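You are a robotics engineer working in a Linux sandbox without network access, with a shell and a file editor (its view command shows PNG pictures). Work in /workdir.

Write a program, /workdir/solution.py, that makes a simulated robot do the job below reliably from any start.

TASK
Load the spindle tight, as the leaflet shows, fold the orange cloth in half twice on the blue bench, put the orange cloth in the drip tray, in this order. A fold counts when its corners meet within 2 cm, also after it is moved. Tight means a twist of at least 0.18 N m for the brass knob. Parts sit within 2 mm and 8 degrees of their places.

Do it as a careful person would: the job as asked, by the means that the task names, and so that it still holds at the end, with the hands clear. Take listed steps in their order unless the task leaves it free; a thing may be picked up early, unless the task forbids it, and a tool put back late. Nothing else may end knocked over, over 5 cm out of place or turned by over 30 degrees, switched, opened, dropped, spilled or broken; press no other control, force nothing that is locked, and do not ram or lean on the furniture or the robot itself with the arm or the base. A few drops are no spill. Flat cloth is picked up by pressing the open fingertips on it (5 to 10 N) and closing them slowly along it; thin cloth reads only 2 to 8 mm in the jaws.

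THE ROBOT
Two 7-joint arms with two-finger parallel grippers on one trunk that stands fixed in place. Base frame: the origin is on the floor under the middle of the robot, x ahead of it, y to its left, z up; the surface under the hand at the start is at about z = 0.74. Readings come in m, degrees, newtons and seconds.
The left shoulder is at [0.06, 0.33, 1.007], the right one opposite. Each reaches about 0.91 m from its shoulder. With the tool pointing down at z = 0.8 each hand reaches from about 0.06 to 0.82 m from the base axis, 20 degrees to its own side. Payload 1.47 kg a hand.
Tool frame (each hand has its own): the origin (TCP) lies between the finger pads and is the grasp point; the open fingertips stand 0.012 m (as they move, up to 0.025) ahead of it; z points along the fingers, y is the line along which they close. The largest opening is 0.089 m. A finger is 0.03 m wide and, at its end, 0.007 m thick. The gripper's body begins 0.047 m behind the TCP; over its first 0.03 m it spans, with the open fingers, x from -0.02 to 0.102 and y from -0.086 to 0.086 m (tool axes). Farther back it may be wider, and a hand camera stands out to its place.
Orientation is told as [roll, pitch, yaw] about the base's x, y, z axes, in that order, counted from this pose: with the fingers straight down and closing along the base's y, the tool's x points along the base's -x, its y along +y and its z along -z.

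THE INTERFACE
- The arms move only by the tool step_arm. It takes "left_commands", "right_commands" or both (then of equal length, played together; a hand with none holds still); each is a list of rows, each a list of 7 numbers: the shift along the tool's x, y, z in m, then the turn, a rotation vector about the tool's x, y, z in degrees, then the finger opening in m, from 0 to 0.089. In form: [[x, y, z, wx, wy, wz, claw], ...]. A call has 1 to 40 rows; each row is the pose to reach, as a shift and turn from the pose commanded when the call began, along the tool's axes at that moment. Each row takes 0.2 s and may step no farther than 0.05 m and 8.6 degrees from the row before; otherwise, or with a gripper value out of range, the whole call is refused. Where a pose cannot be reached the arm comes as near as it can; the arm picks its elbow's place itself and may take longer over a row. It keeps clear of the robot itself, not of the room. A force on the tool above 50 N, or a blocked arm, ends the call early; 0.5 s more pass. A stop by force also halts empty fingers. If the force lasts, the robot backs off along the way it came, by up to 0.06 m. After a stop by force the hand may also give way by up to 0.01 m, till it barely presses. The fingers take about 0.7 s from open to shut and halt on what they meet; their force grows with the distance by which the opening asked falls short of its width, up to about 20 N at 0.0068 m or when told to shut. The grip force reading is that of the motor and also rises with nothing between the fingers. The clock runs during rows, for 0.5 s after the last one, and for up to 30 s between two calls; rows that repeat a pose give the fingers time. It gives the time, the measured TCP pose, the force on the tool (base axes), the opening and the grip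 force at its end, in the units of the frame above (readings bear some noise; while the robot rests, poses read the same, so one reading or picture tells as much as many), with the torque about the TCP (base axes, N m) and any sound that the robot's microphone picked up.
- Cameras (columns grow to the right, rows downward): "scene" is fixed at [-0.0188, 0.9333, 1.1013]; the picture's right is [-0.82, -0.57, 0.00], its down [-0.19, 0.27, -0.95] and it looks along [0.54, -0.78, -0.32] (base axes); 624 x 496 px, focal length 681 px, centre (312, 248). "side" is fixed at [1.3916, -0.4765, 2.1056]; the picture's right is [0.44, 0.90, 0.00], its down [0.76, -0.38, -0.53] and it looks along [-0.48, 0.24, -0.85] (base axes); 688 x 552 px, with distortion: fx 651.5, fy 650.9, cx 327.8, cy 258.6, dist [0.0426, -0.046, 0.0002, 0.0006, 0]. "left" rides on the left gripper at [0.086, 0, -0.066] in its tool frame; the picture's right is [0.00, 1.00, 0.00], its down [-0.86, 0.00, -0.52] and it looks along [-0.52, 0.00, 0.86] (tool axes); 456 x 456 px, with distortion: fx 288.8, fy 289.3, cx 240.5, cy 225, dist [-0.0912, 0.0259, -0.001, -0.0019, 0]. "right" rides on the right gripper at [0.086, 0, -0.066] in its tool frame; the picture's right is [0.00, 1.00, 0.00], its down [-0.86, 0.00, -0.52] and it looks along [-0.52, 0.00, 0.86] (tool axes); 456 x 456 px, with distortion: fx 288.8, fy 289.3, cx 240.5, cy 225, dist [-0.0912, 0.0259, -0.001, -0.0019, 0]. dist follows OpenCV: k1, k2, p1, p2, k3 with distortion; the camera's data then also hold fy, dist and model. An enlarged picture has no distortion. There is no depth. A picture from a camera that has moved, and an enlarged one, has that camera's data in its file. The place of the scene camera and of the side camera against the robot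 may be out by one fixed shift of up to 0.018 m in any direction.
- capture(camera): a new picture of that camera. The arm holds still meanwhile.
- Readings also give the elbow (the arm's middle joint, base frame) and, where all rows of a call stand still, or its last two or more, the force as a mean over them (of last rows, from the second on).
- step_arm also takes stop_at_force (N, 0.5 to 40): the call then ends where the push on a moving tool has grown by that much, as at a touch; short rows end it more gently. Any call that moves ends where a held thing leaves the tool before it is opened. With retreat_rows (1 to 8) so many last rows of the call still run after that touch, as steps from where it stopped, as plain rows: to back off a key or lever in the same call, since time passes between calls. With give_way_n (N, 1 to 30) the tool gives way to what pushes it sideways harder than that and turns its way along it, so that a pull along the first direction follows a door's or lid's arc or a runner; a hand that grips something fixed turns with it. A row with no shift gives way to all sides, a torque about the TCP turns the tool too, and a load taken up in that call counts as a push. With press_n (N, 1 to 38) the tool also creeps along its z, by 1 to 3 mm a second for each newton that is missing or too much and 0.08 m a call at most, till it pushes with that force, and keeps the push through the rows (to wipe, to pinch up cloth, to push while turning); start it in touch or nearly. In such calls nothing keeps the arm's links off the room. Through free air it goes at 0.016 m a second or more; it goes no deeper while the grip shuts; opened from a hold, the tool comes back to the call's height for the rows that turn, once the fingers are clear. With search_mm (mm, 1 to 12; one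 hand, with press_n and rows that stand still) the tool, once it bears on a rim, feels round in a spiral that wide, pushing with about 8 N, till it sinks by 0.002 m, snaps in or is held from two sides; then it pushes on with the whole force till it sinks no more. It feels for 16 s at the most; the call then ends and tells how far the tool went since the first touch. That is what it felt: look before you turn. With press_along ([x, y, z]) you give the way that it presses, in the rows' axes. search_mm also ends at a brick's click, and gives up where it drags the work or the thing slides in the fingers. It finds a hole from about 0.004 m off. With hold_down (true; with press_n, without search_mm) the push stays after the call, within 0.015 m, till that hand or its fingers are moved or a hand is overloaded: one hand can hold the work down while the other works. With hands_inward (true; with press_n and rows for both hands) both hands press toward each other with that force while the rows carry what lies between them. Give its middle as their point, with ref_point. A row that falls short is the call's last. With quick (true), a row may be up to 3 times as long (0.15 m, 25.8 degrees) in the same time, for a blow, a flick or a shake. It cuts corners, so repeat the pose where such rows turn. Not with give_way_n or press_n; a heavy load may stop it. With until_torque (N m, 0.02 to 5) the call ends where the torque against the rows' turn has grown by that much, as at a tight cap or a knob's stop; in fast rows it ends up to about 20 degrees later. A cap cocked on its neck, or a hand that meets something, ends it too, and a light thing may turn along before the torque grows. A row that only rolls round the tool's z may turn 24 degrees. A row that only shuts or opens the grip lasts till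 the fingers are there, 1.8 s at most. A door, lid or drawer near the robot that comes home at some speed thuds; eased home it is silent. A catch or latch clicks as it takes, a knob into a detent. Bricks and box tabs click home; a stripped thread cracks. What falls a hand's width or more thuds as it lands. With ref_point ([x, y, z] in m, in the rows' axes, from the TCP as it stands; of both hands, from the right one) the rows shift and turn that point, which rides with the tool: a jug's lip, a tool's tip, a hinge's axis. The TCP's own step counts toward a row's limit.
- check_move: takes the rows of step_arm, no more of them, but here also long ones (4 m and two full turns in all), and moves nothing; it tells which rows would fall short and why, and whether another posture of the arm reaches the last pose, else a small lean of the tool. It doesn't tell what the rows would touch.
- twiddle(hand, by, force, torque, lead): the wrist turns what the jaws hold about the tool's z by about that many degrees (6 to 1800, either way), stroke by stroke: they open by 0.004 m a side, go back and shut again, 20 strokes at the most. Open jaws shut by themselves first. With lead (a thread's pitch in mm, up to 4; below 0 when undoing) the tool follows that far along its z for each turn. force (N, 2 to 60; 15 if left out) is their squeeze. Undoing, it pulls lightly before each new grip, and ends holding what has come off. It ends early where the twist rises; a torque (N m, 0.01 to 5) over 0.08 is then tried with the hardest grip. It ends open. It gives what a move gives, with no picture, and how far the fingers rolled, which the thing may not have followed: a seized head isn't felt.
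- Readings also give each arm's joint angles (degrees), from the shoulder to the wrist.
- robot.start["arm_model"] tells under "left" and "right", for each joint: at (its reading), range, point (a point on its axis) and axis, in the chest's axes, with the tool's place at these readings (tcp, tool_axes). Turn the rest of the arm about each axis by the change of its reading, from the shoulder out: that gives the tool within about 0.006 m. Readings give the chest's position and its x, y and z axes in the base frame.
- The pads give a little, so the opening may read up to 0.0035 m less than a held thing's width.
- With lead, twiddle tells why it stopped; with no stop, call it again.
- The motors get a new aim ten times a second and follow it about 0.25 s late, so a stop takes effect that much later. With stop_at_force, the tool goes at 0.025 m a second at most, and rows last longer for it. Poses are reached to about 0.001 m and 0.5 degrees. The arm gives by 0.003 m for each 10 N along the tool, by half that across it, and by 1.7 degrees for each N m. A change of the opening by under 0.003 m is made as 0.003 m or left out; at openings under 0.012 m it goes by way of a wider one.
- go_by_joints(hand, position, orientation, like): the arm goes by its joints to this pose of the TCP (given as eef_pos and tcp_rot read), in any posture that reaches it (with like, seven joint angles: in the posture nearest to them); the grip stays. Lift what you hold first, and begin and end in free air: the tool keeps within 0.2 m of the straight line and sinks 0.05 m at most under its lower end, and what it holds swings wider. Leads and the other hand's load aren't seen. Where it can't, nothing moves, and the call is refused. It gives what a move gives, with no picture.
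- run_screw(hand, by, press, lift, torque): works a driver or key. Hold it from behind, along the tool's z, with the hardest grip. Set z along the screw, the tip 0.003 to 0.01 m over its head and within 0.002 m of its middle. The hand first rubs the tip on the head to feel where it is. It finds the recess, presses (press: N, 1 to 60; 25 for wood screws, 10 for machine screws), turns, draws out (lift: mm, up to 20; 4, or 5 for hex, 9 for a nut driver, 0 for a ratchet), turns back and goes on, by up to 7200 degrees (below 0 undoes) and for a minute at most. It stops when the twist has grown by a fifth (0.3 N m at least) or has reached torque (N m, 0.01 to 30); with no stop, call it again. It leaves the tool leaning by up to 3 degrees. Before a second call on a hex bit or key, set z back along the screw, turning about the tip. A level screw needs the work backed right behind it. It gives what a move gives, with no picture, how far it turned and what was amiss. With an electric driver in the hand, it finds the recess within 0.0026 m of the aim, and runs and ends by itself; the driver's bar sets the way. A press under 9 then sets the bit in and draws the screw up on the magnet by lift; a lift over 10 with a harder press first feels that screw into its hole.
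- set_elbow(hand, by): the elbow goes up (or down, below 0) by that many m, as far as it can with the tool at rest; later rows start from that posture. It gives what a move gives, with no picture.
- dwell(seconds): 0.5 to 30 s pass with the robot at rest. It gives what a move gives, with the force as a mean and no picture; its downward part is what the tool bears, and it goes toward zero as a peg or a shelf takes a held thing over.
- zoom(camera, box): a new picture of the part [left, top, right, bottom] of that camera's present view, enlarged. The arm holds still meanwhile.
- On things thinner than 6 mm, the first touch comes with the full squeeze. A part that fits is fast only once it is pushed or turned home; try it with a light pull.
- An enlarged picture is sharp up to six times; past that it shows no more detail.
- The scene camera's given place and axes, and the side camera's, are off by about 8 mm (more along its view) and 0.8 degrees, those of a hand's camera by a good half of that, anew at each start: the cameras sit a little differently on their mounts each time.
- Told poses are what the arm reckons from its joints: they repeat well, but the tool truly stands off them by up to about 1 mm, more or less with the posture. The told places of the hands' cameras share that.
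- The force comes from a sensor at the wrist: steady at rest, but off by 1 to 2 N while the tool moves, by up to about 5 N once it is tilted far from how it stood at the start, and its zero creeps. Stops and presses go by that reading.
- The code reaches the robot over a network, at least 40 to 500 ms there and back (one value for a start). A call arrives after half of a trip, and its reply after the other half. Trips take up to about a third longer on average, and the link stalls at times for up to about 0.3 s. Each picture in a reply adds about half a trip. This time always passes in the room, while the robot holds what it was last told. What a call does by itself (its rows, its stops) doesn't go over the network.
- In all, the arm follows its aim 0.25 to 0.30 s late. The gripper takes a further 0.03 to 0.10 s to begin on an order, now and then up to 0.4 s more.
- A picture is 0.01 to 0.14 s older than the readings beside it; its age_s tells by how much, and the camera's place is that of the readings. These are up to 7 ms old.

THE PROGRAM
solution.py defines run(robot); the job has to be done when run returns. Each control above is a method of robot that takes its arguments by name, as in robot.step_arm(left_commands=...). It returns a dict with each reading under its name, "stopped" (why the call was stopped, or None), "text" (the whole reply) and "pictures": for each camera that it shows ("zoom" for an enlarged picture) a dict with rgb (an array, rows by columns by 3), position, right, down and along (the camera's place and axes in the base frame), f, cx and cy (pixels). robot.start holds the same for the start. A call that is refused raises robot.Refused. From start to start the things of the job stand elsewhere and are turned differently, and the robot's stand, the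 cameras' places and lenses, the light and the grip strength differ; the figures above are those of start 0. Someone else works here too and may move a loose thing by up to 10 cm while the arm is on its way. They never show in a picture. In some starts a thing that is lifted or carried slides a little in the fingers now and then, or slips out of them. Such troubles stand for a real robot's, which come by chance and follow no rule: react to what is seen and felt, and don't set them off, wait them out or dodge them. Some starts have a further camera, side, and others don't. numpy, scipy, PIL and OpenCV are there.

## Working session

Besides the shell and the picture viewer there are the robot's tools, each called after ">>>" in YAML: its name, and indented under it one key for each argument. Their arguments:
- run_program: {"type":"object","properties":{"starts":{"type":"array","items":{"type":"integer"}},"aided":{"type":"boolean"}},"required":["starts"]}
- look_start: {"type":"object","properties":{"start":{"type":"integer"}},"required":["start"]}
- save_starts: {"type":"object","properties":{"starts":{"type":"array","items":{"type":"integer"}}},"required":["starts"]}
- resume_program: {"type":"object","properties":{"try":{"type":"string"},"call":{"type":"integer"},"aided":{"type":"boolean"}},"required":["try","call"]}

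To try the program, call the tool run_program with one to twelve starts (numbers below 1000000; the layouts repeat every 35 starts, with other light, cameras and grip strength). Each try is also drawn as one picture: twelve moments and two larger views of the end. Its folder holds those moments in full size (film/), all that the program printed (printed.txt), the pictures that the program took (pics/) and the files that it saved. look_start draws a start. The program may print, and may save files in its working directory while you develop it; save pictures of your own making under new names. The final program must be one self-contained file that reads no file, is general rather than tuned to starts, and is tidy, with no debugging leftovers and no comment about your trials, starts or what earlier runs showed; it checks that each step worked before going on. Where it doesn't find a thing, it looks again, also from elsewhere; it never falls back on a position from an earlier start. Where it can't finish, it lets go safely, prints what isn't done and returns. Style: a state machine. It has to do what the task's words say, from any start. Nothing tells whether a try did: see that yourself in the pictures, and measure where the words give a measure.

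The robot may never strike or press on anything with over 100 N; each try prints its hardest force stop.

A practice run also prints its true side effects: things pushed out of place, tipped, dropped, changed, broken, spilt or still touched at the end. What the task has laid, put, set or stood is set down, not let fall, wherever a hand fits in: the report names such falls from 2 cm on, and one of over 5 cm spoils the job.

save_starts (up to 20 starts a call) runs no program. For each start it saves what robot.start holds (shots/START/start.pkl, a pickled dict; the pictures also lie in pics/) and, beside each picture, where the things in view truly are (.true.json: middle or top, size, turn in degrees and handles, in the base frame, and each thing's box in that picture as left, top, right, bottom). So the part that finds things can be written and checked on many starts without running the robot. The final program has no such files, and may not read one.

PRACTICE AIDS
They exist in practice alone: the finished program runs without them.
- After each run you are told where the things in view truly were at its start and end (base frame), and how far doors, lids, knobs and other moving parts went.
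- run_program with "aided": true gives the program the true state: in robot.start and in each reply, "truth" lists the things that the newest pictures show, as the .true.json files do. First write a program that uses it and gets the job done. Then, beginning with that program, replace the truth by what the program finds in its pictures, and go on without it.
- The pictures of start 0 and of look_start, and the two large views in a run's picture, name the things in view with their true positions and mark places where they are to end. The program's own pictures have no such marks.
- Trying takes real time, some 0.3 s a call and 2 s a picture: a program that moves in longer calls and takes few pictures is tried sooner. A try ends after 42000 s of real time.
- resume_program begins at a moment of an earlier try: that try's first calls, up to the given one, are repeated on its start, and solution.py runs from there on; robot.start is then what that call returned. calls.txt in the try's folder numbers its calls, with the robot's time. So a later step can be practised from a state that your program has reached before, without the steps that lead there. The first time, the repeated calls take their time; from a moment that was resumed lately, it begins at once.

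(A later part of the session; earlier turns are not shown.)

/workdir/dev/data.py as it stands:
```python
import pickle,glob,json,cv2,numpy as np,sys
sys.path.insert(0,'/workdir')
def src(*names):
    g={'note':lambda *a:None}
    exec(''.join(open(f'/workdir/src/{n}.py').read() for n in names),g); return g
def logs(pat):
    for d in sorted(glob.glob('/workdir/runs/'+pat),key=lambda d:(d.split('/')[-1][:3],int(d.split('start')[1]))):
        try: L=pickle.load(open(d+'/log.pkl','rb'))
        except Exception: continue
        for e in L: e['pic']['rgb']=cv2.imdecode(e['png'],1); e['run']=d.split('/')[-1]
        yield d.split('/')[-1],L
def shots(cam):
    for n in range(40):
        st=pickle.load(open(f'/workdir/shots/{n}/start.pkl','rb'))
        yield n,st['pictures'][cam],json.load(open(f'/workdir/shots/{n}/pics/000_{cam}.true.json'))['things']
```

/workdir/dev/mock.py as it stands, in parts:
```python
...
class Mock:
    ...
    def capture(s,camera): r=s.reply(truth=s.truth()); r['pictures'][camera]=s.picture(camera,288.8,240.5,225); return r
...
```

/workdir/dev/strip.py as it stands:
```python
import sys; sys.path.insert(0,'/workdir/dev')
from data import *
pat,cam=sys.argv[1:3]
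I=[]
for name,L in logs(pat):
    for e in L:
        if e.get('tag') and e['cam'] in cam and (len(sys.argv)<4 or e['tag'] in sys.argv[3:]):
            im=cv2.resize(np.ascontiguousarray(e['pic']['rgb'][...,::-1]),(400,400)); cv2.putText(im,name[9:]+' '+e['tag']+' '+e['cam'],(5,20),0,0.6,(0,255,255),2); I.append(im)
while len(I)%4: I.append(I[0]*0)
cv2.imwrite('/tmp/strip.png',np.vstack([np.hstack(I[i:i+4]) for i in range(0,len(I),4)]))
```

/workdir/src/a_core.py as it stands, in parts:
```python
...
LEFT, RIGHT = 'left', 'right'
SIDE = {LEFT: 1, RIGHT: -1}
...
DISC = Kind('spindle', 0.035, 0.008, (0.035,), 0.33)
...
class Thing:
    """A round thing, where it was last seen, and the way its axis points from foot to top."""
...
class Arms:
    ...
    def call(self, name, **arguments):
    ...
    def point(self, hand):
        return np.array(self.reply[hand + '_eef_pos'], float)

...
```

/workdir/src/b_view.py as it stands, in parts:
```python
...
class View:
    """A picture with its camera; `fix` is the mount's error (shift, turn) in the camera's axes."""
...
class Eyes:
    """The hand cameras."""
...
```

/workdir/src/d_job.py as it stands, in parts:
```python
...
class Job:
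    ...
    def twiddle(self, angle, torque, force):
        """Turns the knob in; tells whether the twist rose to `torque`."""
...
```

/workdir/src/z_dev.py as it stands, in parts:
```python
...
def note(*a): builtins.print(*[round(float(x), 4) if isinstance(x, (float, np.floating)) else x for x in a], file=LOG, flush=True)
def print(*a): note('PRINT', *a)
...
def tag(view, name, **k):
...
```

View /workdir/runs/111_start519/film.png

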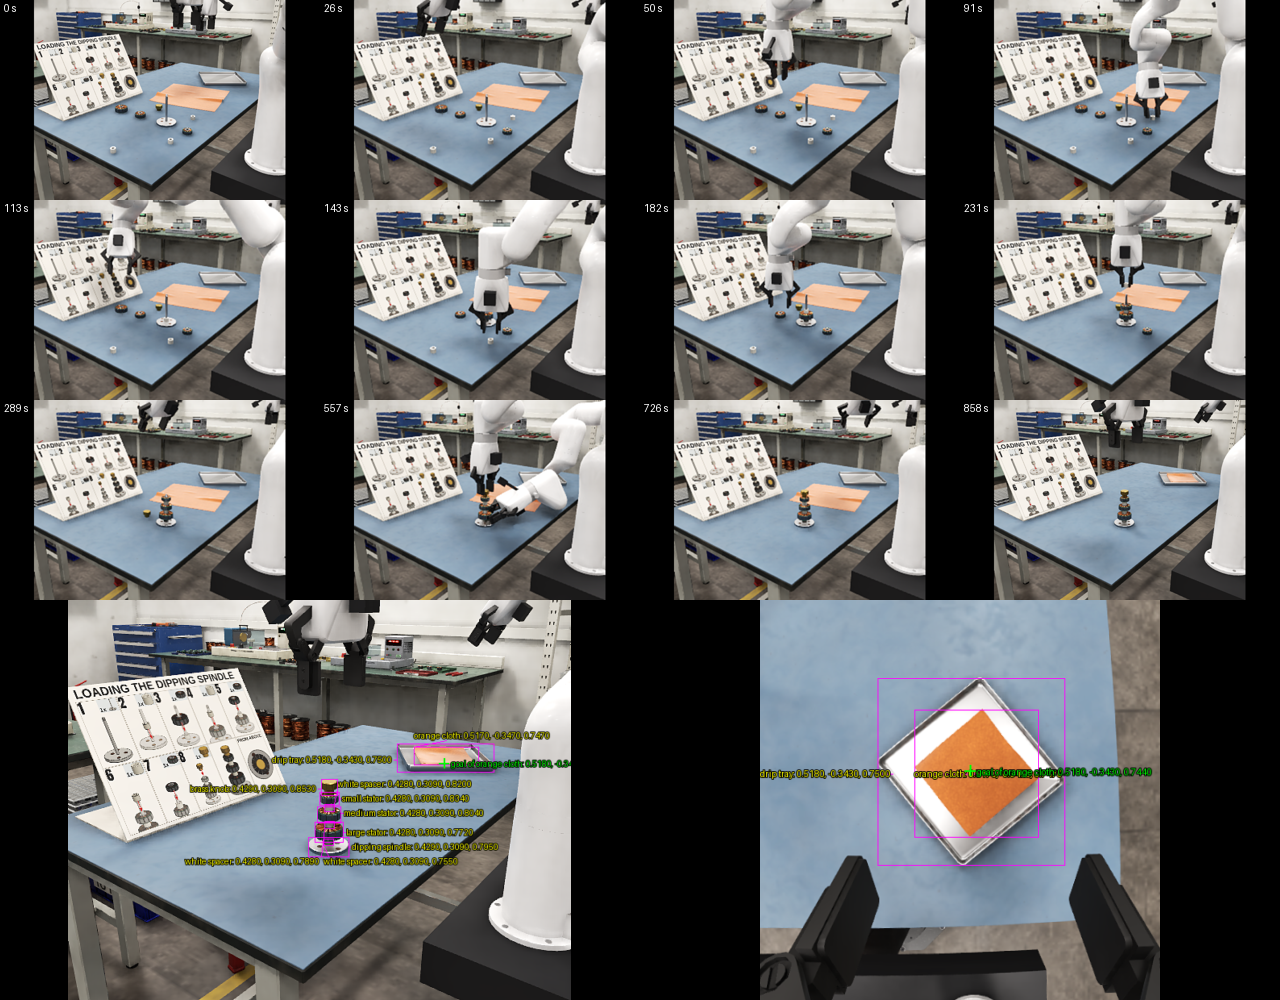

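```bash
cd /workdir && sed -n 192,256p runs/111_start519/calls.txt | tr '\n' ';'; echo; grep -B28 -m1 twiddle runs/111_start522/calls.txt | tr '\n' ';'; grep twiddle runs/111_start522/calls.txt; sed -n 295,500p src/d_job.py
```

```text
192 298.0 s step_arm;193 298.3 s zoom;194 299.6 s step_arm;195 301.3 s step_arm;196 302.7 s step_arm;197 304.7 s step_arm;198 307.7 s step_arm;199 308.0 s zoom;200 311.5 s go_by_joints;201 313.7 s step_arm;202 314.0 s zoom;203 317.8 s step_arm;204 319.3 s step_arm;205 322.6 s step_arm;206 324.8 s step_arm;207 326.0 s step_arm;208 327.2 s step_arm;209 327.5 s zoom;210 331.2 s step_arm;211 332.4 s step_arm;212 333.6 s step_arm;213 334.9 s step_arm;214 336.1 s step_arm;215 340.9 s step_arm;216 345.7 s step_arm;217 347.1 s step_arm;218 348.1 s step_arm;219 349.3 s step_arm;220 354.1 s step_arm;221 357.4 s step_arm;222 419.4 s twiddle;223 423.0 s step_arm;224 487.9 s twiddle;225 491.6 s step_arm;226 556.7 s twiddle;227 560.3 s step_arm;228 620.7 s twiddle;229 621.7 s step_arm;230 623.1 s step_arm;231 624.1 s step_arm;232 625.7 s step_arm;233 627.7 s step_arm;234 629.5 s step_arm;235 633.0 s go_by_joints;236 634.1 s set_elbow;237 636.1 s step_arm;238 640.9 s step_arm;239 642.9 s step_arm;240 643.2 s capture;241 644.3 s zoom;242 648.7 s step_arm;243 648.9 s zoom;244 652.5 s go_by_joints;245 654.7 s step_arm;246 655.0 s zoom;247 658.7 s step_arm;248 660.3 s step_arm;249 663.4 s step_arm;250 664.9 s step_arm;251 676.0 s twiddle;252 677.0 s step_arm;253 690.0 s twiddle;254 691.0 s step_arm;255 704.1 s twiddle;256 706.0 s step_arm;
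183 303.9 s step_arm;184 305.1 s step_arm;185 306.7 s step_arm;186 307.9 s step_arm;187 309.9 s step_arm;188 312.9 s step_arm;189 313.2 s zoom;190 316.8 s go_by_joints;191 319.0 s step_arm;192 319.2 s zoom;193 322.9 s step_arm;194 324.5 s step_arm;195 327.8 s step_arm;196 330.3 s step_arm;197 331.5 s step_arm;198 331.7 s zoom;199 335.0 s step_arm;200 336.2 s step_arm;201 337.4 s step_arm;202 338.8 s step_arm;203 343.5 s step_arm;204 348.3 s step_arm;205 349.7 s step_arm;206 351.1 s step_arm;207 352.0 s step_arm;208 353.2 s step_arm;209 358.0 s step_arm;210 361.2 s step_arm;211 422.7 s twiddle;211 422.7 s twiddle
213 464.7 s twiddle
216 484.5 s twiddle
218 499.4 s twiddle
        return self.survey

    # ----- loading the spindle -----

    def grips(self, width):
        return abs(self.arms.width(LEFT) - width) < 0.004

    def check_hold(self):
        if not self.grips(self.held.width):
            raise Trouble(f'the {self.held.kind.name} has left the fingers')

    def foot(self):
        return self.arms.point(LEFT) + self.arms.axes(LEFT) @ self.held.foot

    def leans(self, part):
        """The leans at which to take a standing part. Leaning lets the shaft pass beside the palm."""
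        def can_plumb(point, but):
            width = 2 * part.kind.radius
            return any(self.has_room(Pose.tips(point, yaw, 0.0, width), but) for yaw in YAWS)

        if part.kind is KNOB:
            return [0.0] if can_plumb(part.centre, part) or part.place[2] > BENCH else [22.0]
        seat = at(self.spindle.place, self.stack_top)
        return [0.0, 22.0] if seat[2] > SHAFT_TIP - 0.07 and can_plumb(seat, self.spindle) else [22.0]

    def grasps(self, part):
        """The poses that take a part to load it or, if it has fallen over, to stand it up."""
        kind, width = part.kind, 2 * part.kind.radius
        reach = finger_reach(width)
        if part.stands:
            return [Pose.placing([0.0, 0.0, reach],
                                 part.place + UP * (0.011 if kind is KNOB else 0.0068 if lean else 0.003),
                                 yaw, lean, width + GAP) for yaw, lean in product(YAWS, self.leans(part))]
        if kind is KNOB:
            head = at(part.place + part.axis * KNOB_NECK_HEIGHT / 2, BENCH + kind.radius)
            return [Pose.placing([-0.003, 0.0, reach - 0.005], head, yaw, 18.0, width + GAP)
                    for yaw in ([heading(part.axis) + 180] if part.lies else YAWS)]
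        return [Pose.placing([-0.007, 0.0, reach - 0.005], part.centre, heading(part.axis) + turn, 0.0,
                             width + GAP) for turn in (0, 180)]

    @staticmethod
    def makeshift_grasps(part, skews):
        """Other poses that grip a lying part, good only for carrying it to a freer place."""
        kind, width = part.kind, 2 * part.kind.radius
        yaws = [heading(part.axis) + turn + skew for turn, skew in product((0, 180), skews)]
        middle = at(part.place + part.axis * KNOB_NECK_HEIGHT / 2 * (kind is KNOB), BENCH + 0.003)
        across = [Pose.tips(middle, yaw, lean, width).opened(width + GAP)
                  for yaw, lean in product(yaws, (0.0, 22.0, -22.0, -40.0))]
        by_ends = [Pose.placing([offset, 0.0, finger_reach(kind.height) - depth], part.centre, yaw + 90,
                                lean, kind.height + GAP) for yaw in yaws
                   for offset, depth, lean in ((-0.013, 0.005, 0.0), (0.013, 0.005, 0.0), (0.0, 0.001, 22.0))]
        return across if part.axis[2] else across + by_ends

    def way_to_take(self, part):
        """The best way of grasping that there is room for, as a function that gives a part's poses."""
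        way = self.grasps
        for skews in ((0,), (0, -15, 15)):
            if part.lies and not any(self.has_room(pose, part) for pose in way(part)):
                way = partial(self.makeshift_grasps, skews=skews)
        return way

    def fetch(self):
        """Picks up the next part. One that has fallen over is to be stood up, or first moved clear."""
        arms, kind = self.arms, STACK[self.loaded]
        options = [thing for thing in self.loose if thing.kind is kind]
        if not options:
            raise Trouble(f'the {kind.name} is nowhere to be seen')
        part = min(options, key=lambda thing: (thing.stands, np.linalg.norm(thing.place - self.spindle.place)))
        grasps, out = self.way_to_take(part), part.way_from_cloth
        sidelong = [pose for pose in grasps(part) if out is not None and abs(direction(pose.yaw) @ out) > 0.97
                    and self.has_room(pose.moved(out * 0.03), part) and self.within_reach(LEFT, pose)]
        grasp = self.choose(sidelong or grasps(part), but=part)
        self.travel(LEFT, grasp)
        for height in (0.025, 0.01):
            self.spot(part)
            grasp = min((arms.wound(LEFT, pose) for pose in grasps(part)),
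                        key=lambda pose: abs(pose.yaw - grasp.yaw) + abs(pose.lean - grasp.lean)
                        + np.linalg.norm(pose.point - grasp.point))
            arms.settle(LEFT, self.above(grasp, BENCH + part.height + height))
        if sidelong:
            # Coming in from the side, the fingers push the cloth's edge away and do not clamp it.
            beside = grasp.moved(out * 0.03 - UP * 0.001)
            arms.go(LEFT, self.above(beside, BENCH + part.height + 0.01), beside,
                    beside.moved(-out * 0.04), step=0.008)
        if not self.seize(part, grasp, makeshift=grasps != self.grasps):
            raise Trouble(f'the fingers missed the {kind.name}')
        self.loose.remove(part)
        return self.lift_off if self.held.fit_to_load else self.put_down

    def seize(self, part, grasp, makeshift=False):
        """Goes down round a part and shuts the fingers; tells whether they hold it."""
        arms, kind, width = self.arms, part.kind, grasp.width - GAP
        if arms.move(LEFT, grasp, stop_at_force=6):
            raise Trouble('the fingers met something')
        arms.grip(LEFT, width - 0.008 if kind is not KNOB else width - 0.012)
        if self.grips(width):
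            foot, lean = part.place, grasp.lean
            if not (part.stands or makeshift):
                foot, lean = part.centre + direction(grasp.yaw) * kind.height / 2, RAISING_LEAN
            self.held = Hold(kind, width, arms.axes(LEFT).T @ (foot - arms.point(LEFT)) * [1, 0, 1],
                             lean, part.stands and not (kind is KNOB and lean))
        return bool(self.held)

    def lift_off(self):
        self.arms.go(LEFT, self.above(self.arms.aim[LEFT], self.headroom), step=CARRYING_STEP)
        self.check_hold()
        return self.hold_base if self.held.kind is KNOB else self.thread

    def carrying(self, place, height, yaw=None):
        """The pose that has the held part's foot at this height over a place."""
        aim = self.arms.aim[LEFT]
        return Pose.placing(self.held.foot, at(place, height), aim.yaw if yaw is None else yaw,
                            self.held.lean, aim.width)

    def resting_pose(self, views):
        """Where to put the held part down: on a free patch, side-on to the arm, with room to take it again."""
        def is_free(place):
            patch = grid(place, 0.045, 0.005)
            vacated = np.linalg.norm(patch - self.foot(), axis=2) < 0.04
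            return any(np.maximum(view.sample(view.bench, patch), vacated).mean() > 0.97 for view in views)

        arms, across, poses, roomy = self.arms, 2 * self.held.kind.radius, [], []
        by_ends = self.held.width < across - 0.001
        turn = 180 if by_ends else 90 if arms.turn(LEFT, arms.aim[LEFT]) < 180 else 270
        for place in grid(np.array([0.56, 0.18, BENCH]), 0.24, 0.02).reshape(-1, 3):
            azimuth = arms.azimuth(LEFT, place)
            pose = self.carrying(place, BENCH, azimuth + turn)
            if (0.34 < np.linalg.norm((place - arms.shoulder[LEFT])[:2]) < 0.62
                    and np.linalg.norm(place - self.spindle.place) > 0.11
                    and self.stack_distance(arms.wrist(LEFT, pose)[None]) > 0.1 and is_free(place)):
                poses.append(pose)
                again = [Pose.tips(place, azimuth + side, 22.0, across + GAP) for side in (90, 270)]
                if all(self.has_room(grasp, margin=0.015) for grasp in (pose, *again)):
                    roomy.append(pose)
        return self.choose(roomy or poses, room=0.025)

    def put_down(self):
        arms, views, self.views = self.arms, self.views, []
        pose = self.resting_pose(views)
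        self.carry_low(pose)
        arms.go(LEFT, pose.moved(UP * 0.025), step=0.025, hold=1)
        if not arms.move(LEFT, pose.moved(-UP * 0.012), stop_at_force=2.5):
            raise Trouble('the part did not touch down')
        self.check_hold()
        arms.grip(LEFT, self.held.width + 0.02)
        self.held = None
        return self.recover

    def line_up(self, yaw):
        """Brings the held part just over the tip of the shaft."""
        self.travel(LEFT, self.carrying(self.spindle.place, SHAFT_TIP, yaw))
        self.arms.settle(LEFT, self.carrying(self.spindle.place, SHAFT_TIP + 0.015))
        self.spot(self.spindle)

    def lower_to(self, height):
        """Lowers the held part straight down; tells whether it touched something."""
        touched = self.arms.move(LEFT, self.arms.aim[LEFT].moved(UP * (height - self.foot()[2])),
                                 stop_at_force=3.5)
        self.check_hold()
        return bool(touched)

    def feel_for_hole(self):
        aim = self.arms.aim[LEFT]
        self.arms.move(LEFT, aim, hold=3, press_n=5, search_mm=4, press_along=(aim.axes.T @ -UP).tolist())
        self.check_hold()

    def slide_down_shaft(self):
        self.arms.settle(LEFT, self.carrying(self.spindle.place, SHAFT_TIP + 0.005))
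        height = np.inf
        for _ in range(6):
            if not self.lower_to(self.stack_top - 0.008):
                raise Trouble('the part found no seat')
            if self.foot()[2] < self.stack_top + 0.009:
                return
            if self.foot()[2] > height - 0.002:
                self.feel_for_hole()
            height = self.foot()[2]
        raise Trouble('the part does not go down the shaft')

    def thread(self):
        seat = self.choose([self.carrying(self.spindle.place, self.stack_top, yaw)
                            for yaw in YAWS], but=self.spindle)
        self.line_up(seat.yaw)
        self.slide_down_shaft()
        return self.release

    def release(self):
        """Leaves the part on its seat and checks that the spindle stands there."""
        arms, seat = self.arms, at(self.foot(), BENCH)
        arms.grip(LEFT, self.held.width + 0.012)
        self.held, self.loaded, self.spindle.place = None, self.loaded + 1, seat.copy()
        arms.go(LEFT, self.above(arms.aim[LEFT]), step=0.025)
        self.spot(self.spindle, 0.03)
        if np.linalg.norm(self.spindle.place - seat) > 0.008:
            self.loaded -= 1
            raise Trouble('the part stands beside the shaft')
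        return self.fetch

    def feel_stack(self):
        """A part that is missing from the bench may have fallen onto the shaft."""
        kind = STACK[self.loaded]
        part = Thing(kind, self.spindle.place)
        part.place[2] = SHAFT_TIP - 0.002 if kind is KNOB else self.stack_top
        grasp = self.choose(self.grasps(part), but=self.spindle)
        self.travel(LEFT, grasp)
        self.spot(self.spindle)
```

```bash
cd /workdir && cat > src/s_init.py <<'E'
def corners_(job):
    for cam in ('scene', 'right', 'left'):
        T = [t for t in job.arms.call('capture', camera=cam)['truth'] if t['name'] == 'orange cloth']
        if T: return np.array(T[0]['own_corners'])
_init = Eyes.__init__
def init2(self, arms):
    arms.robot.start['pictures'] = dict(arms.robot.r.capture(camera=LEFT)['pictures'], **arms.robot.r.capture(camera=RIGHT)['pictures'])
    _init(self, arms); self.gains = {h: np.ones(3) for h in SIDE}
Eyes.__init__ = init2
E
cat > src/s_res11.py <<'E'
def START(job):
    arms = job.arms
    def show():
        r = arms.reply
        note([(r[h + '_eef_pos'], r[h + '_tcp_rot'], r[h + '_wrist_force'], r[h + '_wrist_torque'], r[h + '_gripper_width']) for h in SIDE], r['stopped'])
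        note([x[:200] for x in r['text'].split('\n') if not x.startswith(('left_', 'right_', 'time_s', 'chest')) and 'joints allow' not in x])
        c = arms.call('capture', camera=RIGHT); tag(View(c['pictures'][RIGHT], np.zeros(6)), 'hold')
        note([(t['name'][:7], t['centre'], t['yaw'], t['tilt']) for t in c['truth'] if t['name'] in ('dipping spindle', 'brass knob')])
    show()
    job.spindle = Thing(DISC, arms.point(LEFT))
    for _ in range(2): job.twiddle(1000, 0.1, 15); show()
E
./bld a_core b_view c_vision d_job z_dev s_init s_res11
```

```text
(no output)
```

>>> resume_program:
  try: "111_start519"
  call: 221
  aided: true

```text
start 519: the program ran to its end; ended at 491 s after 9 calls; force stops 1, the hardest at 50 N; side effects: none; picture: runs/113_start519/film.png
truly, at the start (base frame, m): dipping spindle middle [0.425, 0.301, 0.795], turned -131.0 degrees; white spacer middle [0.368, 0.214, 0.747], turned -71.0 degrees; large stator middle [0.633, 0.319, 0.75], turned 9.0 degrees; white spacer middle [0.33, 0.409, 0.747], turned 98.0 degrees; medium stator middle [0.537, 0.315, 0.748], turned 119.0 degrees; white spacer middle [0.431, 0.553, 0.747], turned -127.0 degrees; small stator middle [0.324, 0.322, 0.747], turned 92.0 degrees; brass knob middle [0.521, 0.22, 0.751], turned -66.0 degrees; orange cloth middle [0.511, -0.01, 0.741], its own corners [[0.336, 0.101, 0.741], [0.395, -0.182, 0.741], [0.687, -0.121, 0.741], [0.625, 0.156, 0.741]], 100% lying open; blue bench top [0.6, 0.0, 0.74], turned -90.0 degrees; drip tray top [0.518, -0.343, 0.744], turned -53.0 degrees; drip tray middle [0.518, -0.343, 0.75], turned -53.0 degrees
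truly, at the end (base frame, m): dipping spindle middle [0.425, 0.305, 0.795], turned -130.0 degrees; white spacer middle [0.424, 0.304, 0.755], turned -67.0 degrees; large stator middle [0.425, 0.304, 0.772], turned 12.0 degrees; white spacer middle [0.425, 0.304, 0.789], turned 98.0 degrees; medium stator middle [0.425, 0.304, 0.804], turned 122.0 degrees; white spacer middle [0.425, 0.304, 0.82], turned -124.0 degrees; small stator middle [0.425, 0.304, 0.834], turned 91.0 degrees; brass knob middle [0.425, 0.305, 0.853], turned -80.0 degrees; orange cloth middle [0.511, -0.01, 0.741], its own corners [[0.336, 0.101, 0.741], [0.395, -0.182, 0.741], [0.687, -0.121, 0.741], [0.625, 0.156, 0.741]], 100% lying open; blue bench top [0.6, 0.0, 0.74], turned -90.0 degrees; leaflet middle [0.816, 0.305, 0.873], turned -92.0 degrees
```

```bash
cd /workdir && cat runs/113_start519/dbg.txt; python3 dev/strip.py '113_*' right; grep -h "twiddle" runs/110_*/dbg.txt | awk '{$1="";print}' | paste - - - - | head -14
```

```text
[([0.4267, 0.3048, 0.8791], [-0.3, -0.5, -83.9], [-0.5, -0.6, 0.5], [0.09, -0.05, 0.01], 0.04), ([0.4141, 0.2828, 0.7715], [-0.5, 66.2, -120.6], [1.6, 0.1, -0.4], [0.05, 0.04, 0.18], 0.0535)] None
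['stops so far: 1, the hardest at 50 N']
[('dipping', [0.427, 0.304, 0.795], -143.0, 0), ('brass k', [0.427, 0.304, 0.859], 117.0, 0)]
  twiddle 1000 0.1 1000.0  -1
[([0.4247, 0.3049, 0.8765], [-0.6, -0.7, 175.5], [-0.2, -0.8, 0.6], [0.12, -0.02, 0.02], 0.0395), ([0.4141, 0.2828, 0.7715], [-0.5, 66.2, -120.5], [1.8, 0.2, -0.4], [0.04, 0.05, 0.18], 0.0535)] None
['stops so far: 1, the hardest at 50 N', 'fingers rolled: 1000.0', 'strokes: 7']
[('dipping', [0.425, 0.305, 0.795], -165.0, 0), ('brass k', [0.425, 0.305, 0.856], -161.0, 0)]
  twiddle 1000 0.1 1000.0  0
[([0.4264, 0.3044, 0.8773], [-0.4, -0.3, 175.7], [0.0, -0.5, 0.6], [0.08, 0.03, 0.0], 0.0389), ([0.4141, 0.2828, 0.7715], [-0.5, 66.2, -120.6], [2.1, 0.3, -0.5], [0.04, 0.06, 0.21], 0.054)] None
['stops so far: 1, the hardest at 50 N', 'fingers rolled: 1000.0', 'strokes: 7']
[('dipping', [0.425, 0.305, 0.795], -130.0, 0), ('brass k', [0.425, 0.305, 0.853], -80.0, 0)]
seats [] spot errs [0.0, 0.0] time 490.5 pics 3
 1000 0.1 1000.0 -161	 1000 0.1 601.0 rose to the torque asked for -98	 120 0.21 1.0 rose to the torque asked for 83	 120 0.3 22.0 rose to the torque asked for 73
 1000 0.1 1000.0 -8	 1000 0.1 609.0 rose to the torque asked for -93	 120 0.21 1.0 rose to the torque asked for 86	 120 0.3 16.0 rose to the torque asked for 76
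 1000 0.1 1000.0 -163	 1000 0.1 599.0 rose to the torque asked for -92	 120 0.21 10.0 rose to the torque asked for 88	 120 0.3 17.0 rose to the torque asked for 81
 1000 0.1 1000.0 -167	 1000 0.1 600.0 rose to the torque asked for -101	 120 0.21 1.0 rose to the torque asked for 93	 120 0.3 1.0 rose to the torque asked for 97
 1000 0.1 1000.0 -169	 1000 0.1 610.0 rose to the torque asked for -94	 120 0.21 8.0 rose to the torque asked for 89	 120 0.3 1.0 rose to the torque asked for 94
 1000 0.1 1000.0 -166	 1000 0.1 598.0 rose to the torque asked for -101	 120 0.21 10.0 rose to the torque asked for 82	 120 0.3 21.0 rose to the torque asked for 75
 1000 0.1 1000.0 -165	 1000 0.1 599.0 rose to the torque asked for -94	 120 0.21 1.0 rose to the torque asked for 87	 120 0.3 37.0 rose to the torque asked for 90
 1000 0.1 1000.0 -5	 1000 0.1 568.0 rose to the torque asked for -99	 120 0.21 1.0 rose to the torque asked for 79	 120 0.3 1.0 rose to the torque asked for 75
 1000 0.1 1000.0 -166	 1000 0.1 600.0 rose to the torque asked for -104	 120 0.21 1.0 rose to the torque asked for 94	 120 0.3 1.0 rose to the torque asked for 93
 1000 0.1 1000.0 -168	 1000 0.1 600.0 rose to the torque asked for -94	 120 0.21 2.0 rose to the torque asked for 89	 120 0.3 17.0 rose to the torque asked for 76
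 1000 0.1 1000.0 -165	 1000 0.1 580.0 rose to the torque asked for -99	 120 0.21 10.0 rose to the torque asked for 78	 120 0.3 21.0 rose to the torque asked for 69
 1000 0.1 1000.0 -166	 1000 0.1 620.0 rose to the torque asked for -102	 120 0.21 11.0 rose to the torque asked for 82	 120 0.3 1.0 rose to the torque asked for 92
```

```bash
cd /workdir && cat > solution.py <<'E'
def run(robot):
    r = robot.start
    print(r['stopped'])
    for h in ('left','right'): print([r[h + k] for k in ('_eef_pos','_tcp_rot','_wrist_force','_wrist_torque','_gripper_width','_joint angles','_elbow')])
    print([x[:200] for x in r['text'].split('\n') if not x.startswith(('left_', 'right_', 'time_s', 'chest')) and 'joints allow' not in x])
E
```

```text
(no output)
```

>>> resume_program:
  try: "111_start519"
  call: 206
  aided: true

```text
start 519: the program ran to its end; ended at 325 s after 0 calls; force stops 0; side effects: dip spindle is still touched; dip knob is still touched; picture: runs/114_start519/film.png
truly, at the start (base frame, m): dipping spindle middle [0.425, 0.301, 0.795], turned -131.0 degrees; white spacer middle [0.368, 0.214, 0.747], turned -71.0 degrees; large stator middle [0.633, 0.319, 0.75], turned 9.0 degrees; white spacer middle [0.33, 0.409, 0.747], turned 98.0 degrees; medium stator middle [0.537, 0.315, 0.748], turned 119.0 degrees; white spacer middle [0.431, 0.553, 0.747], turned -127.0 degrees; small stator middle [0.324, 0.322, 0.747], turned 92.0 degrees; brass knob middle [0.521, 0.22, 0.751], turned -66.0 degrees; orange cloth middle [0.511, -0.01, 0.741], its own corners [[0.336, 0.101, 0.741], [0.395, -0.182, 0.741], [0.687, -0.121, 0.741], [0.625, 0.156, 0.741]], 100% lying open; blue bench top [0.6, 0.0, 0.74], turned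 -90.0 degrees; drip tray top [0.518, -0.343, 0.744], turned -53.0 degrees; drip tray middle [0.518, -0.343, 0.75], turned -53.0 degrees
truly, at the end (base frame, m): dipping spindle middle [0.427, 0.303, 0.795], turned -131.0 degrees; white spacer middle [0.427, 0.303, 0.755], turned -70.0 degrees; large stator middle [0.426, 0.304, 0.772], turned 11.0 degrees; white spacer middle [0.426, 0.303, 0.789], turned 98.0 degrees; medium stator middle [0.427, 0.303, 0.804], turned 122.0 degrees; white spacer middle [0.427, 0.303, 0.82], turned -123.0 degrees; small stator middle [0.427, 0.304, 0.834], turned 94.0 degrees; brass knob middle [0.426, 0.304, 0.878], turned -35.0 degrees; orange cloth middle [0.511, -0.01, 0.741], its own corners [[0.336, 0.101, 0.741], [0.395, -0.182, 0.741], [0.687, -0.121, 0.741], [0.625, 0.156, 0.741]], 100% lying open; blue bench top [0.6, 0.0, 0.74], turned -90.0 degrees; leaflet middle [0.816, 0.305, 0.873], turned -92.0 degrees
None
[[0.426, 0.3038, 0.9021], [0.1, 0.2, -119.9], [-0.6, 0.0, -0.4], [-0.01, -0.06, 0.01], 0.0263, [-20.7, -16.3, 24.2, 143.7, 8.4, 51.4, 57.5], [0.0342, 0.2969, 1.3019]]
[[0.4139, 0.2825, 0.77], [0.0, 65.9, -120.2], [0.1, -3.0, 19.2], [0.25, 0.03, 0.21], 0.0549, [58.0, 60.1, 2.9, 103.5, 0.9, -49.4, -3.0], [0.206, -0.091, 1.108]]
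[]
```

>>> resume_program:
  try: "111_start519"
  call: 215
  aided: true

```text
start 519: the program ran to its end; ended at 341 s after 0 calls; force stops 0; side effects: dip spindle is still touched; dip knob is still touched; picture: runs/115_start519/film.png
truly, at the start (base frame, m): dipping spindle middle [0.425, 0.301, 0.795], turned -131.0 degrees; white spacer middle [0.368, 0.214, 0.747], turned -71.0 degrees; large stator middle [0.633, 0.319, 0.75], turned 9.0 degrees; white spacer middle [0.33, 0.409, 0.747], turned 98.0 degrees; medium stator middle [0.537, 0.315, 0.748], turned 119.0 degrees; white spacer middle [0.431, 0.553, 0.747], turned -127.0 degrees; small stator middle [0.324, 0.322, 0.747], turned 92.0 degrees; brass knob middle [0.521, 0.22, 0.751], turned -66.0 degrees; orange cloth middle [0.511, -0.01, 0.741], its own corners [[0.336, 0.101, 0.741], [0.395, -0.182, 0.741], [0.687, -0.121, 0.741], [0.625, 0.156, 0.741]], 100% lying open; blue bench top [0.6, 0.0, 0.74], turned -90.0 degrees; drip tray top [0.518, -0.343, 0.744], turned -53.0 degrees; drip tray middle [0.518, -0.343, 0.75], turned -53.0 degrees
truly, at the end (base frame, m): dipping spindle middle [0.427, 0.304, 0.795], turned -131.0 degrees; white spacer middle [0.427, 0.304, 0.755], turned -70.0 degrees; large stator middle [0.427, 0.304, 0.772], turned 11.0 degrees; white spacer middle [0.427, 0.304, 0.789], turned 97.0 degrees; medium stator middle [0.427, 0.304, 0.804], turned 122.0 degrees; white spacer middle [0.427, 0.304, 0.82], turned -123.0 degrees; small stator middle [0.427, 0.304, 0.834], turned 94.0 degrees; brass knob middle [0.427, 0.304, 0.859], turned -95.0 degrees; orange cloth middle [0.511, -0.01, 0.741], its own corners [[0.336,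 0.101, 0.741], [0.395, -0.182, 0.741], [0.687, -0.121, 0.741], [0.625, 0.156, 0.741]], 100% lying open; blue bench top [0.6, 0.0, 0.74], turned -90.0 degrees; drip tray top [0.518, -0.343, 0.744], turned -53.0 degrees; leaflet middle [0.816, 0.305, 0.873], turned -92.0 degrees
None
[[0.4272, 0.304, 0.8839], [-0.1, -0.3, -173.7], [-4.0, -5.4, 2.8], [0.03, 0.01, 0.03], 0.0255, [-13.3, -12.9, 17.1, 144.6, 5.0, 48.2, 6.4], [0.0482, 0.3109, 1.3039]]
[[0.414, 0.2827, 0.77], [0.0, 66.1, -120.2], [1.2, -1.6, 19.5], [0.29, 0.02, 0.17], 0.0549, [58.0, 60.3, 2.9, 103.3, 0.9, -49.6, -3.0], [0.206, -0.091, 1.107]]
[]
```

>>> resume_program:
  try: "111_start519"
  call: 216
  aided: true

```text
start 519: the program ran to its end; ended at 346 s after 0 calls; force stops 0; side effects: dip spindle is still touched; dip knob is still touched; picture: runs/116_start519/film.png
truly, at the start (base frame, m): dipping spindle middle [0.425, 0.301, 0.795], turned -131.0 degrees; white spacer middle [0.368, 0.214, 0.747], turned -71.0 degrees; large stator middle [0.633, 0.319, 0.75], turned 9.0 degrees; white spacer middle [0.33, 0.409, 0.747], turned 98.0 degrees; medium stator middle [0.537, 0.315, 0.748], turned 119.0 degrees; white spacer middle [0.431, 0.553, 0.747], turned -127.0 degrees; small stator middle [0.324, 0.322, 0.747], turned 92.0 degrees; brass knob middle [0.521, 0.22, 0.751], turned -66.0 degrees; orange cloth middle [0.511, -0.01, 0.741], its own corners [[0.336, 0.101, 0.741], [0.395, -0.182, 0.741], [0.687, -0.121, 0.741], [0.625, 0.156, 0.741]], 100% lying open; blue bench top [0.6, 0.0, 0.74], turned -90.0 degrees; drip tray top [0.518, -0.343, 0.744], turned -53.0 degrees; drip tray middle [0.518, -0.343, 0.75], turned -53.0 degrees
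truly, at the end (base frame, m): dipping spindle middle [0.427, 0.304, 0.795], turned -131.0 degrees; white spacer middle [0.427, 0.304, 0.755], turned -70.0 degrees; large stator middle [0.427, 0.304, 0.772], turned 11.0 degrees; white spacer middle [0.427, 0.304, 0.789], turned 97.0 degrees; medium stator middle [0.427, 0.304, 0.804], turned 122.0 degrees; white spacer middle [0.427, 0.304, 0.82], turned -123.0 degrees; small stator middle [0.427, 0.304, 0.834], turned 94.0 degrees; brass knob middle [0.427, 0.304, 0.859], turned 114.0 degrees; orange cloth middle [0.511, -0.01, 0.741], its own corners [[0.336, 0.101, 0.741], [0.395, -0.182, 0.741], [0.687, -0.121, 0.741], [0.625, 0.156, 0.741]], 100% lying open; blue bench top [0.6, 0.0, 0.74], turned -90.0 degrees; drip tray top [0.518, -0.343, 0.744], turned -53.0 degrees; leaflet middle [0.816, 0.305, 0.873], turned -92.0 degrees
None
[[0.427, 0.3038, 0.8833], [0.1, 0.3, 36.3], [-3.9, -5.0, 2.8], [0.01, -0.03, 0.04], 0.0255, [4.5, -12.4, -0.5, 144.8, 0.0, 47.8, -139.8], [0.0492, 0.3309, 1.3039]]
[[0.414, 0.2827, 0.77], [0.0, 66.1, -120.2], [1.4, -1.4, 19.3], [0.3, 0.01, 0.23], 0.0549, [58.0, 60.3, 2.9, 103.3, 0.9, -49.6, -3.1], [0.206, -0.091, 1.107]]
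[]
```

>>> resume_program:
  try: "111_start519"
  call: 218
  aided: true

```text
start 519: the program ran to its end; ended at 348 s after 0 calls; force stops 0; side effects: dip spindle is still touched; dip knob is still touched; picture: runs/117_start519/film.png
truly, at the start (base frame, m): dipping spindle middle [0.425, 0.301, 0.795], turned -131.0 degrees; white spacer middle [0.368, 0.214, 0.747], turned -71.0 degrees; large stator middle [0.633, 0.319, 0.75], turned 9.0 degrees; white spacer middle [0.33, 0.409, 0.747], turned 98.0 degrees; medium stator middle [0.537, 0.315, 0.748], turned 119.0 degrees; white spacer middle [0.431, 0.553, 0.747], turned -127.0 degrees; small stator middle [0.324, 0.322, 0.747], turned 92.0 degrees; brass knob middle [0.521, 0.22, 0.751], turned -66.0 degrees; orange cloth middle [0.511, -0.01, 0.741], its own corners [[0.336, 0.101, 0.741], [0.395, -0.182, 0.741], [0.687, -0.121, 0.741], [0.625, 0.156, 0.741]], 100% lying open; blue bench top [0.6, 0.0, 0.74], turned -90.0 degrees; drip tray top [0.518, -0.343, 0.744], turned -53.0 degrees; drip tray middle [0.518, -0.343, 0.75], turned -53.0 degrees
truly, at the end (base frame, m): dipping spindle middle [0.427, 0.304, 0.795], turned -131.0 degrees; white spacer middle [0.427, 0.304, 0.755], turned -70.0 degrees; large stator middle [0.427, 0.304, 0.772], turned 11.0 degrees; white spacer middle [0.427, 0.304, 0.789], turned 97.0 degrees; medium stator middle [0.427, 0.304, 0.804], turned 122.0 degrees; white spacer middle [0.427, 0.304, 0.82], turned -123.0 degrees; small stator middle [0.427, 0.304, 0.834], turned 94.0 degrees; brass knob middle [0.427, 0.304, 0.859], turned 114.0 degrees; orange cloth middle [0.511, -0.01, 0.741], its own corners [[0.336,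 0.101, 0.741], [0.395, -0.182, 0.741], [0.687, -0.121, 0.741], [0.625, 0.156, 0.741]], 100% lying open; blue bench top [0.6, 0.0, 0.74], turned -90.0 degrees; drip tray top [0.518, -0.343, 0.744], turned -53.0 degrees; leaflet middle [0.816, 0.305, 0.873], turned -92.0 degrees
None
[[0.427, 0.3039, 0.8832], [0.1, 0.3, 36.3], [-2.7, -5.2, 0.8], [-0.02, 0.0, 0.04], 0.0255, [4.5, -12.3, -0.6, 144.8, 0.1, 47.9, -139.8], [0.0492, 0.3309, 1.3039]]
[[0.414, 0.2828, 0.77], [0.0, 66.1, -120.2], [1.2, -1.4, 19.4], [0.28, 0.0, 0.16], 0.0549, [58.0, 60.3, 2.9, 103.3, 0.9, -49.6, -3.1], [0.206, -0.091, 1.107]]
[]
```

>>> resume_program:
  try: "111_start519"
  call: 219
  aided: true

```text
start 519: the program ran to its end; ended at 350 s after 0 calls; force stops 0; side effects: dip spindle is still touched; picture: runs/118_start519/film.png
truly, at the start (base frame, m): dipping spindle middle [0.425, 0.301, 0.795], turned -131.0 degrees; white spacer middle [0.368, 0.214, 0.747], turned -71.0 degrees; large stator middle [0.633, 0.319, 0.75], turned 9.0 degrees; white spacer middle [0.33, 0.409, 0.747], turned 98.0 degrees; medium stator middle [0.537, 0.315, 0.748], turned 119.0 degrees; white spacer middle [0.431, 0.553, 0.747], turned -127.0 degrees; small stator middle [0.324, 0.322, 0.747], turned 92.0 degrees; brass knob middle [0.521, 0.22, 0.751], turned -66.0 degrees; orange cloth middle [0.511, -0.01, 0.741], its own corners [[0.336, 0.101, 0.741], [0.395, -0.182, 0.741], [0.687, -0.121, 0.741], [0.625, 0.156, 0.741]], 100% lying open; blue bench top [0.6, 0.0, 0.74], turned -90.0 degrees; drip tray top [0.518, -0.343, 0.744], turned -53.0 degrees; drip tray middle [0.518, -0.343, 0.75], turned -53.0 degrees
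truly, at the end (base frame, m): dipping spindle middle [0.427, 0.304, 0.795], turned -131.0 degrees; white spacer middle [0.427, 0.304, 0.755], turned -70.0 degrees; large stator middle [0.427, 0.304, 0.772], turned 11.0 degrees; white spacer middle [0.427, 0.304, 0.789], turned 97.0 degrees; medium stator middle [0.427, 0.304, 0.804], turned 122.0 degrees; white spacer middle [0.427, 0.304, 0.82], turned -123.0 degrees; small stator middle [0.427, 0.304, 0.834], turned 94.0 degrees; brass knob middle [0.427, 0.304, 0.859], turned 115.0 degrees; orange cloth middle [0.511, -0.01, 0.741], its own corners [[0.336, 0.101, 0.741], [0.395, -0.182, 0.741], [0.687, -0.121, 0.741], [0.625, 0.156, 0.741]], 100% lying open; blue bench top [0.6, 0.0, 0.74], turned -90.0 degrees; drip tray top [0.518, -0.343, 0.744], turned -53.0 degrees; leaflet middle [0.816, 0.305, 0.873], turned -92.0 degrees
None
[[0.4268, 0.3036, 0.8835], [0.1, 0.2, 36.4], [-0.4, -0.4, 0.4], [0.06, -0.05, 0.01], 0.04, [4.5, -12.5, -0.5, 144.9, 0.0, 47.9, -139.6], [0.048, 0.3309, 1.3041]]
[[0.4142, 0.2829, 0.7699], [0.0, 66.0, -120.2], [1.1, -1.6, 19.5], [0.29, 0.0, 0.2], 0.0549, [58.0, 60.2, 2.9, 103.4, 0.9, -49.6, -3.1], [0.2059, -0.091, 1.1071]]
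[]
```

>>> resume_program:
  try: "111_start519"
  call: 220
  aided: true

```text
start 519: the program ran to its end; ended at 355 s after 0 calls; force stops 0; side effects: dip spindle is still touched; picture: runs/119_start519/film.png
truly, at the start (base frame, m): dipping spindle middle [0.425, 0.301, 0.795], turned -131.0 degrees; white spacer middle [0.368, 0.214, 0.747], turned -71.0 degrees; large stator middle [0.633, 0.319, 0.75], turned 9.0 degrees; white spacer middle [0.33, 0.409, 0.747], turned 98.0 degrees; medium stator middle [0.537, 0.315, 0.748], turned 119.0 degrees; white spacer middle [0.431, 0.553, 0.747], turned -127.0 degrees; small stator middle [0.324, 0.322, 0.747], turned 92.0 degrees; brass knob middle [0.521, 0.22, 0.751], turned -66.0 degrees; orange cloth middle [0.511, -0.01, 0.741], its own corners [[0.336, 0.101, 0.741], [0.395, -0.182, 0.741], [0.687, -0.121, 0.741], [0.625, 0.156, 0.741]], 100% lying open; blue bench top [0.6, 0.0, 0.74], turned -90.0 degrees; drip tray top [0.518, -0.343, 0.744], turned -53.0 degrees; drip tray middle [0.518, -0.343, 0.75], turned -53.0 degrees
truly, at the end (base frame, m): dipping spindle middle [0.427, 0.304, 0.795], turned -131.0 degrees; white spacer middle [0.427, 0.304, 0.755], turned -70.0 degrees; large stator middle [0.427, 0.304, 0.772], turned 11.0 degrees; white spacer middle [0.427, 0.304, 0.789], turned 97.0 degrees; medium stator middle [0.427, 0.304, 0.804], turned 122.0 degrees; white spacer middle [0.427, 0.304, 0.82], turned -123.0 degrees; small stator middle [0.427, 0.304, 0.834], turned 94.0 degrees; brass knob middle [0.427, 0.304, 0.859], turned 115.0 degrees; orange cloth middle [0.511, -0.01, 0.741], its own corners [[0.336, 0.101, 0.741], [0.395, -0.182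, 0.741], [0.687, -0.121, 0.741], [0.625, 0.156, 0.741]], 100% lying open; blue bench top [0.6, 0.0, 0.74], turned -90.0 degrees; drip tray top [0.518, -0.343, 0.744], turned -53.0 degrees; leaflet middle [0.816, 0.305, 0.873], turned -92.0 degrees
None
[[0.427, 0.3053, 0.8814], [-0.1, -0.1, -174.0], [-0.7, -0.6, 0.4], [0.08, -0.09, 0.01], 0.04, [-10.3, -12.7, 14.0, 145.1, 4.1, 47.4, 6.6], [0.0482, 0.3149, 1.3039]]
[[0.414, 0.2828, 0.77], [0.0, 66.1, -120.2], [1.0, -1.8, 19.8], [0.27, -0.01, 0.28], 0.0549, [58.0, 60.2, 2.9, 103.4, 0.9, -49.6, -3.1], [0.206, -0.091, 1.107]]
[]
```

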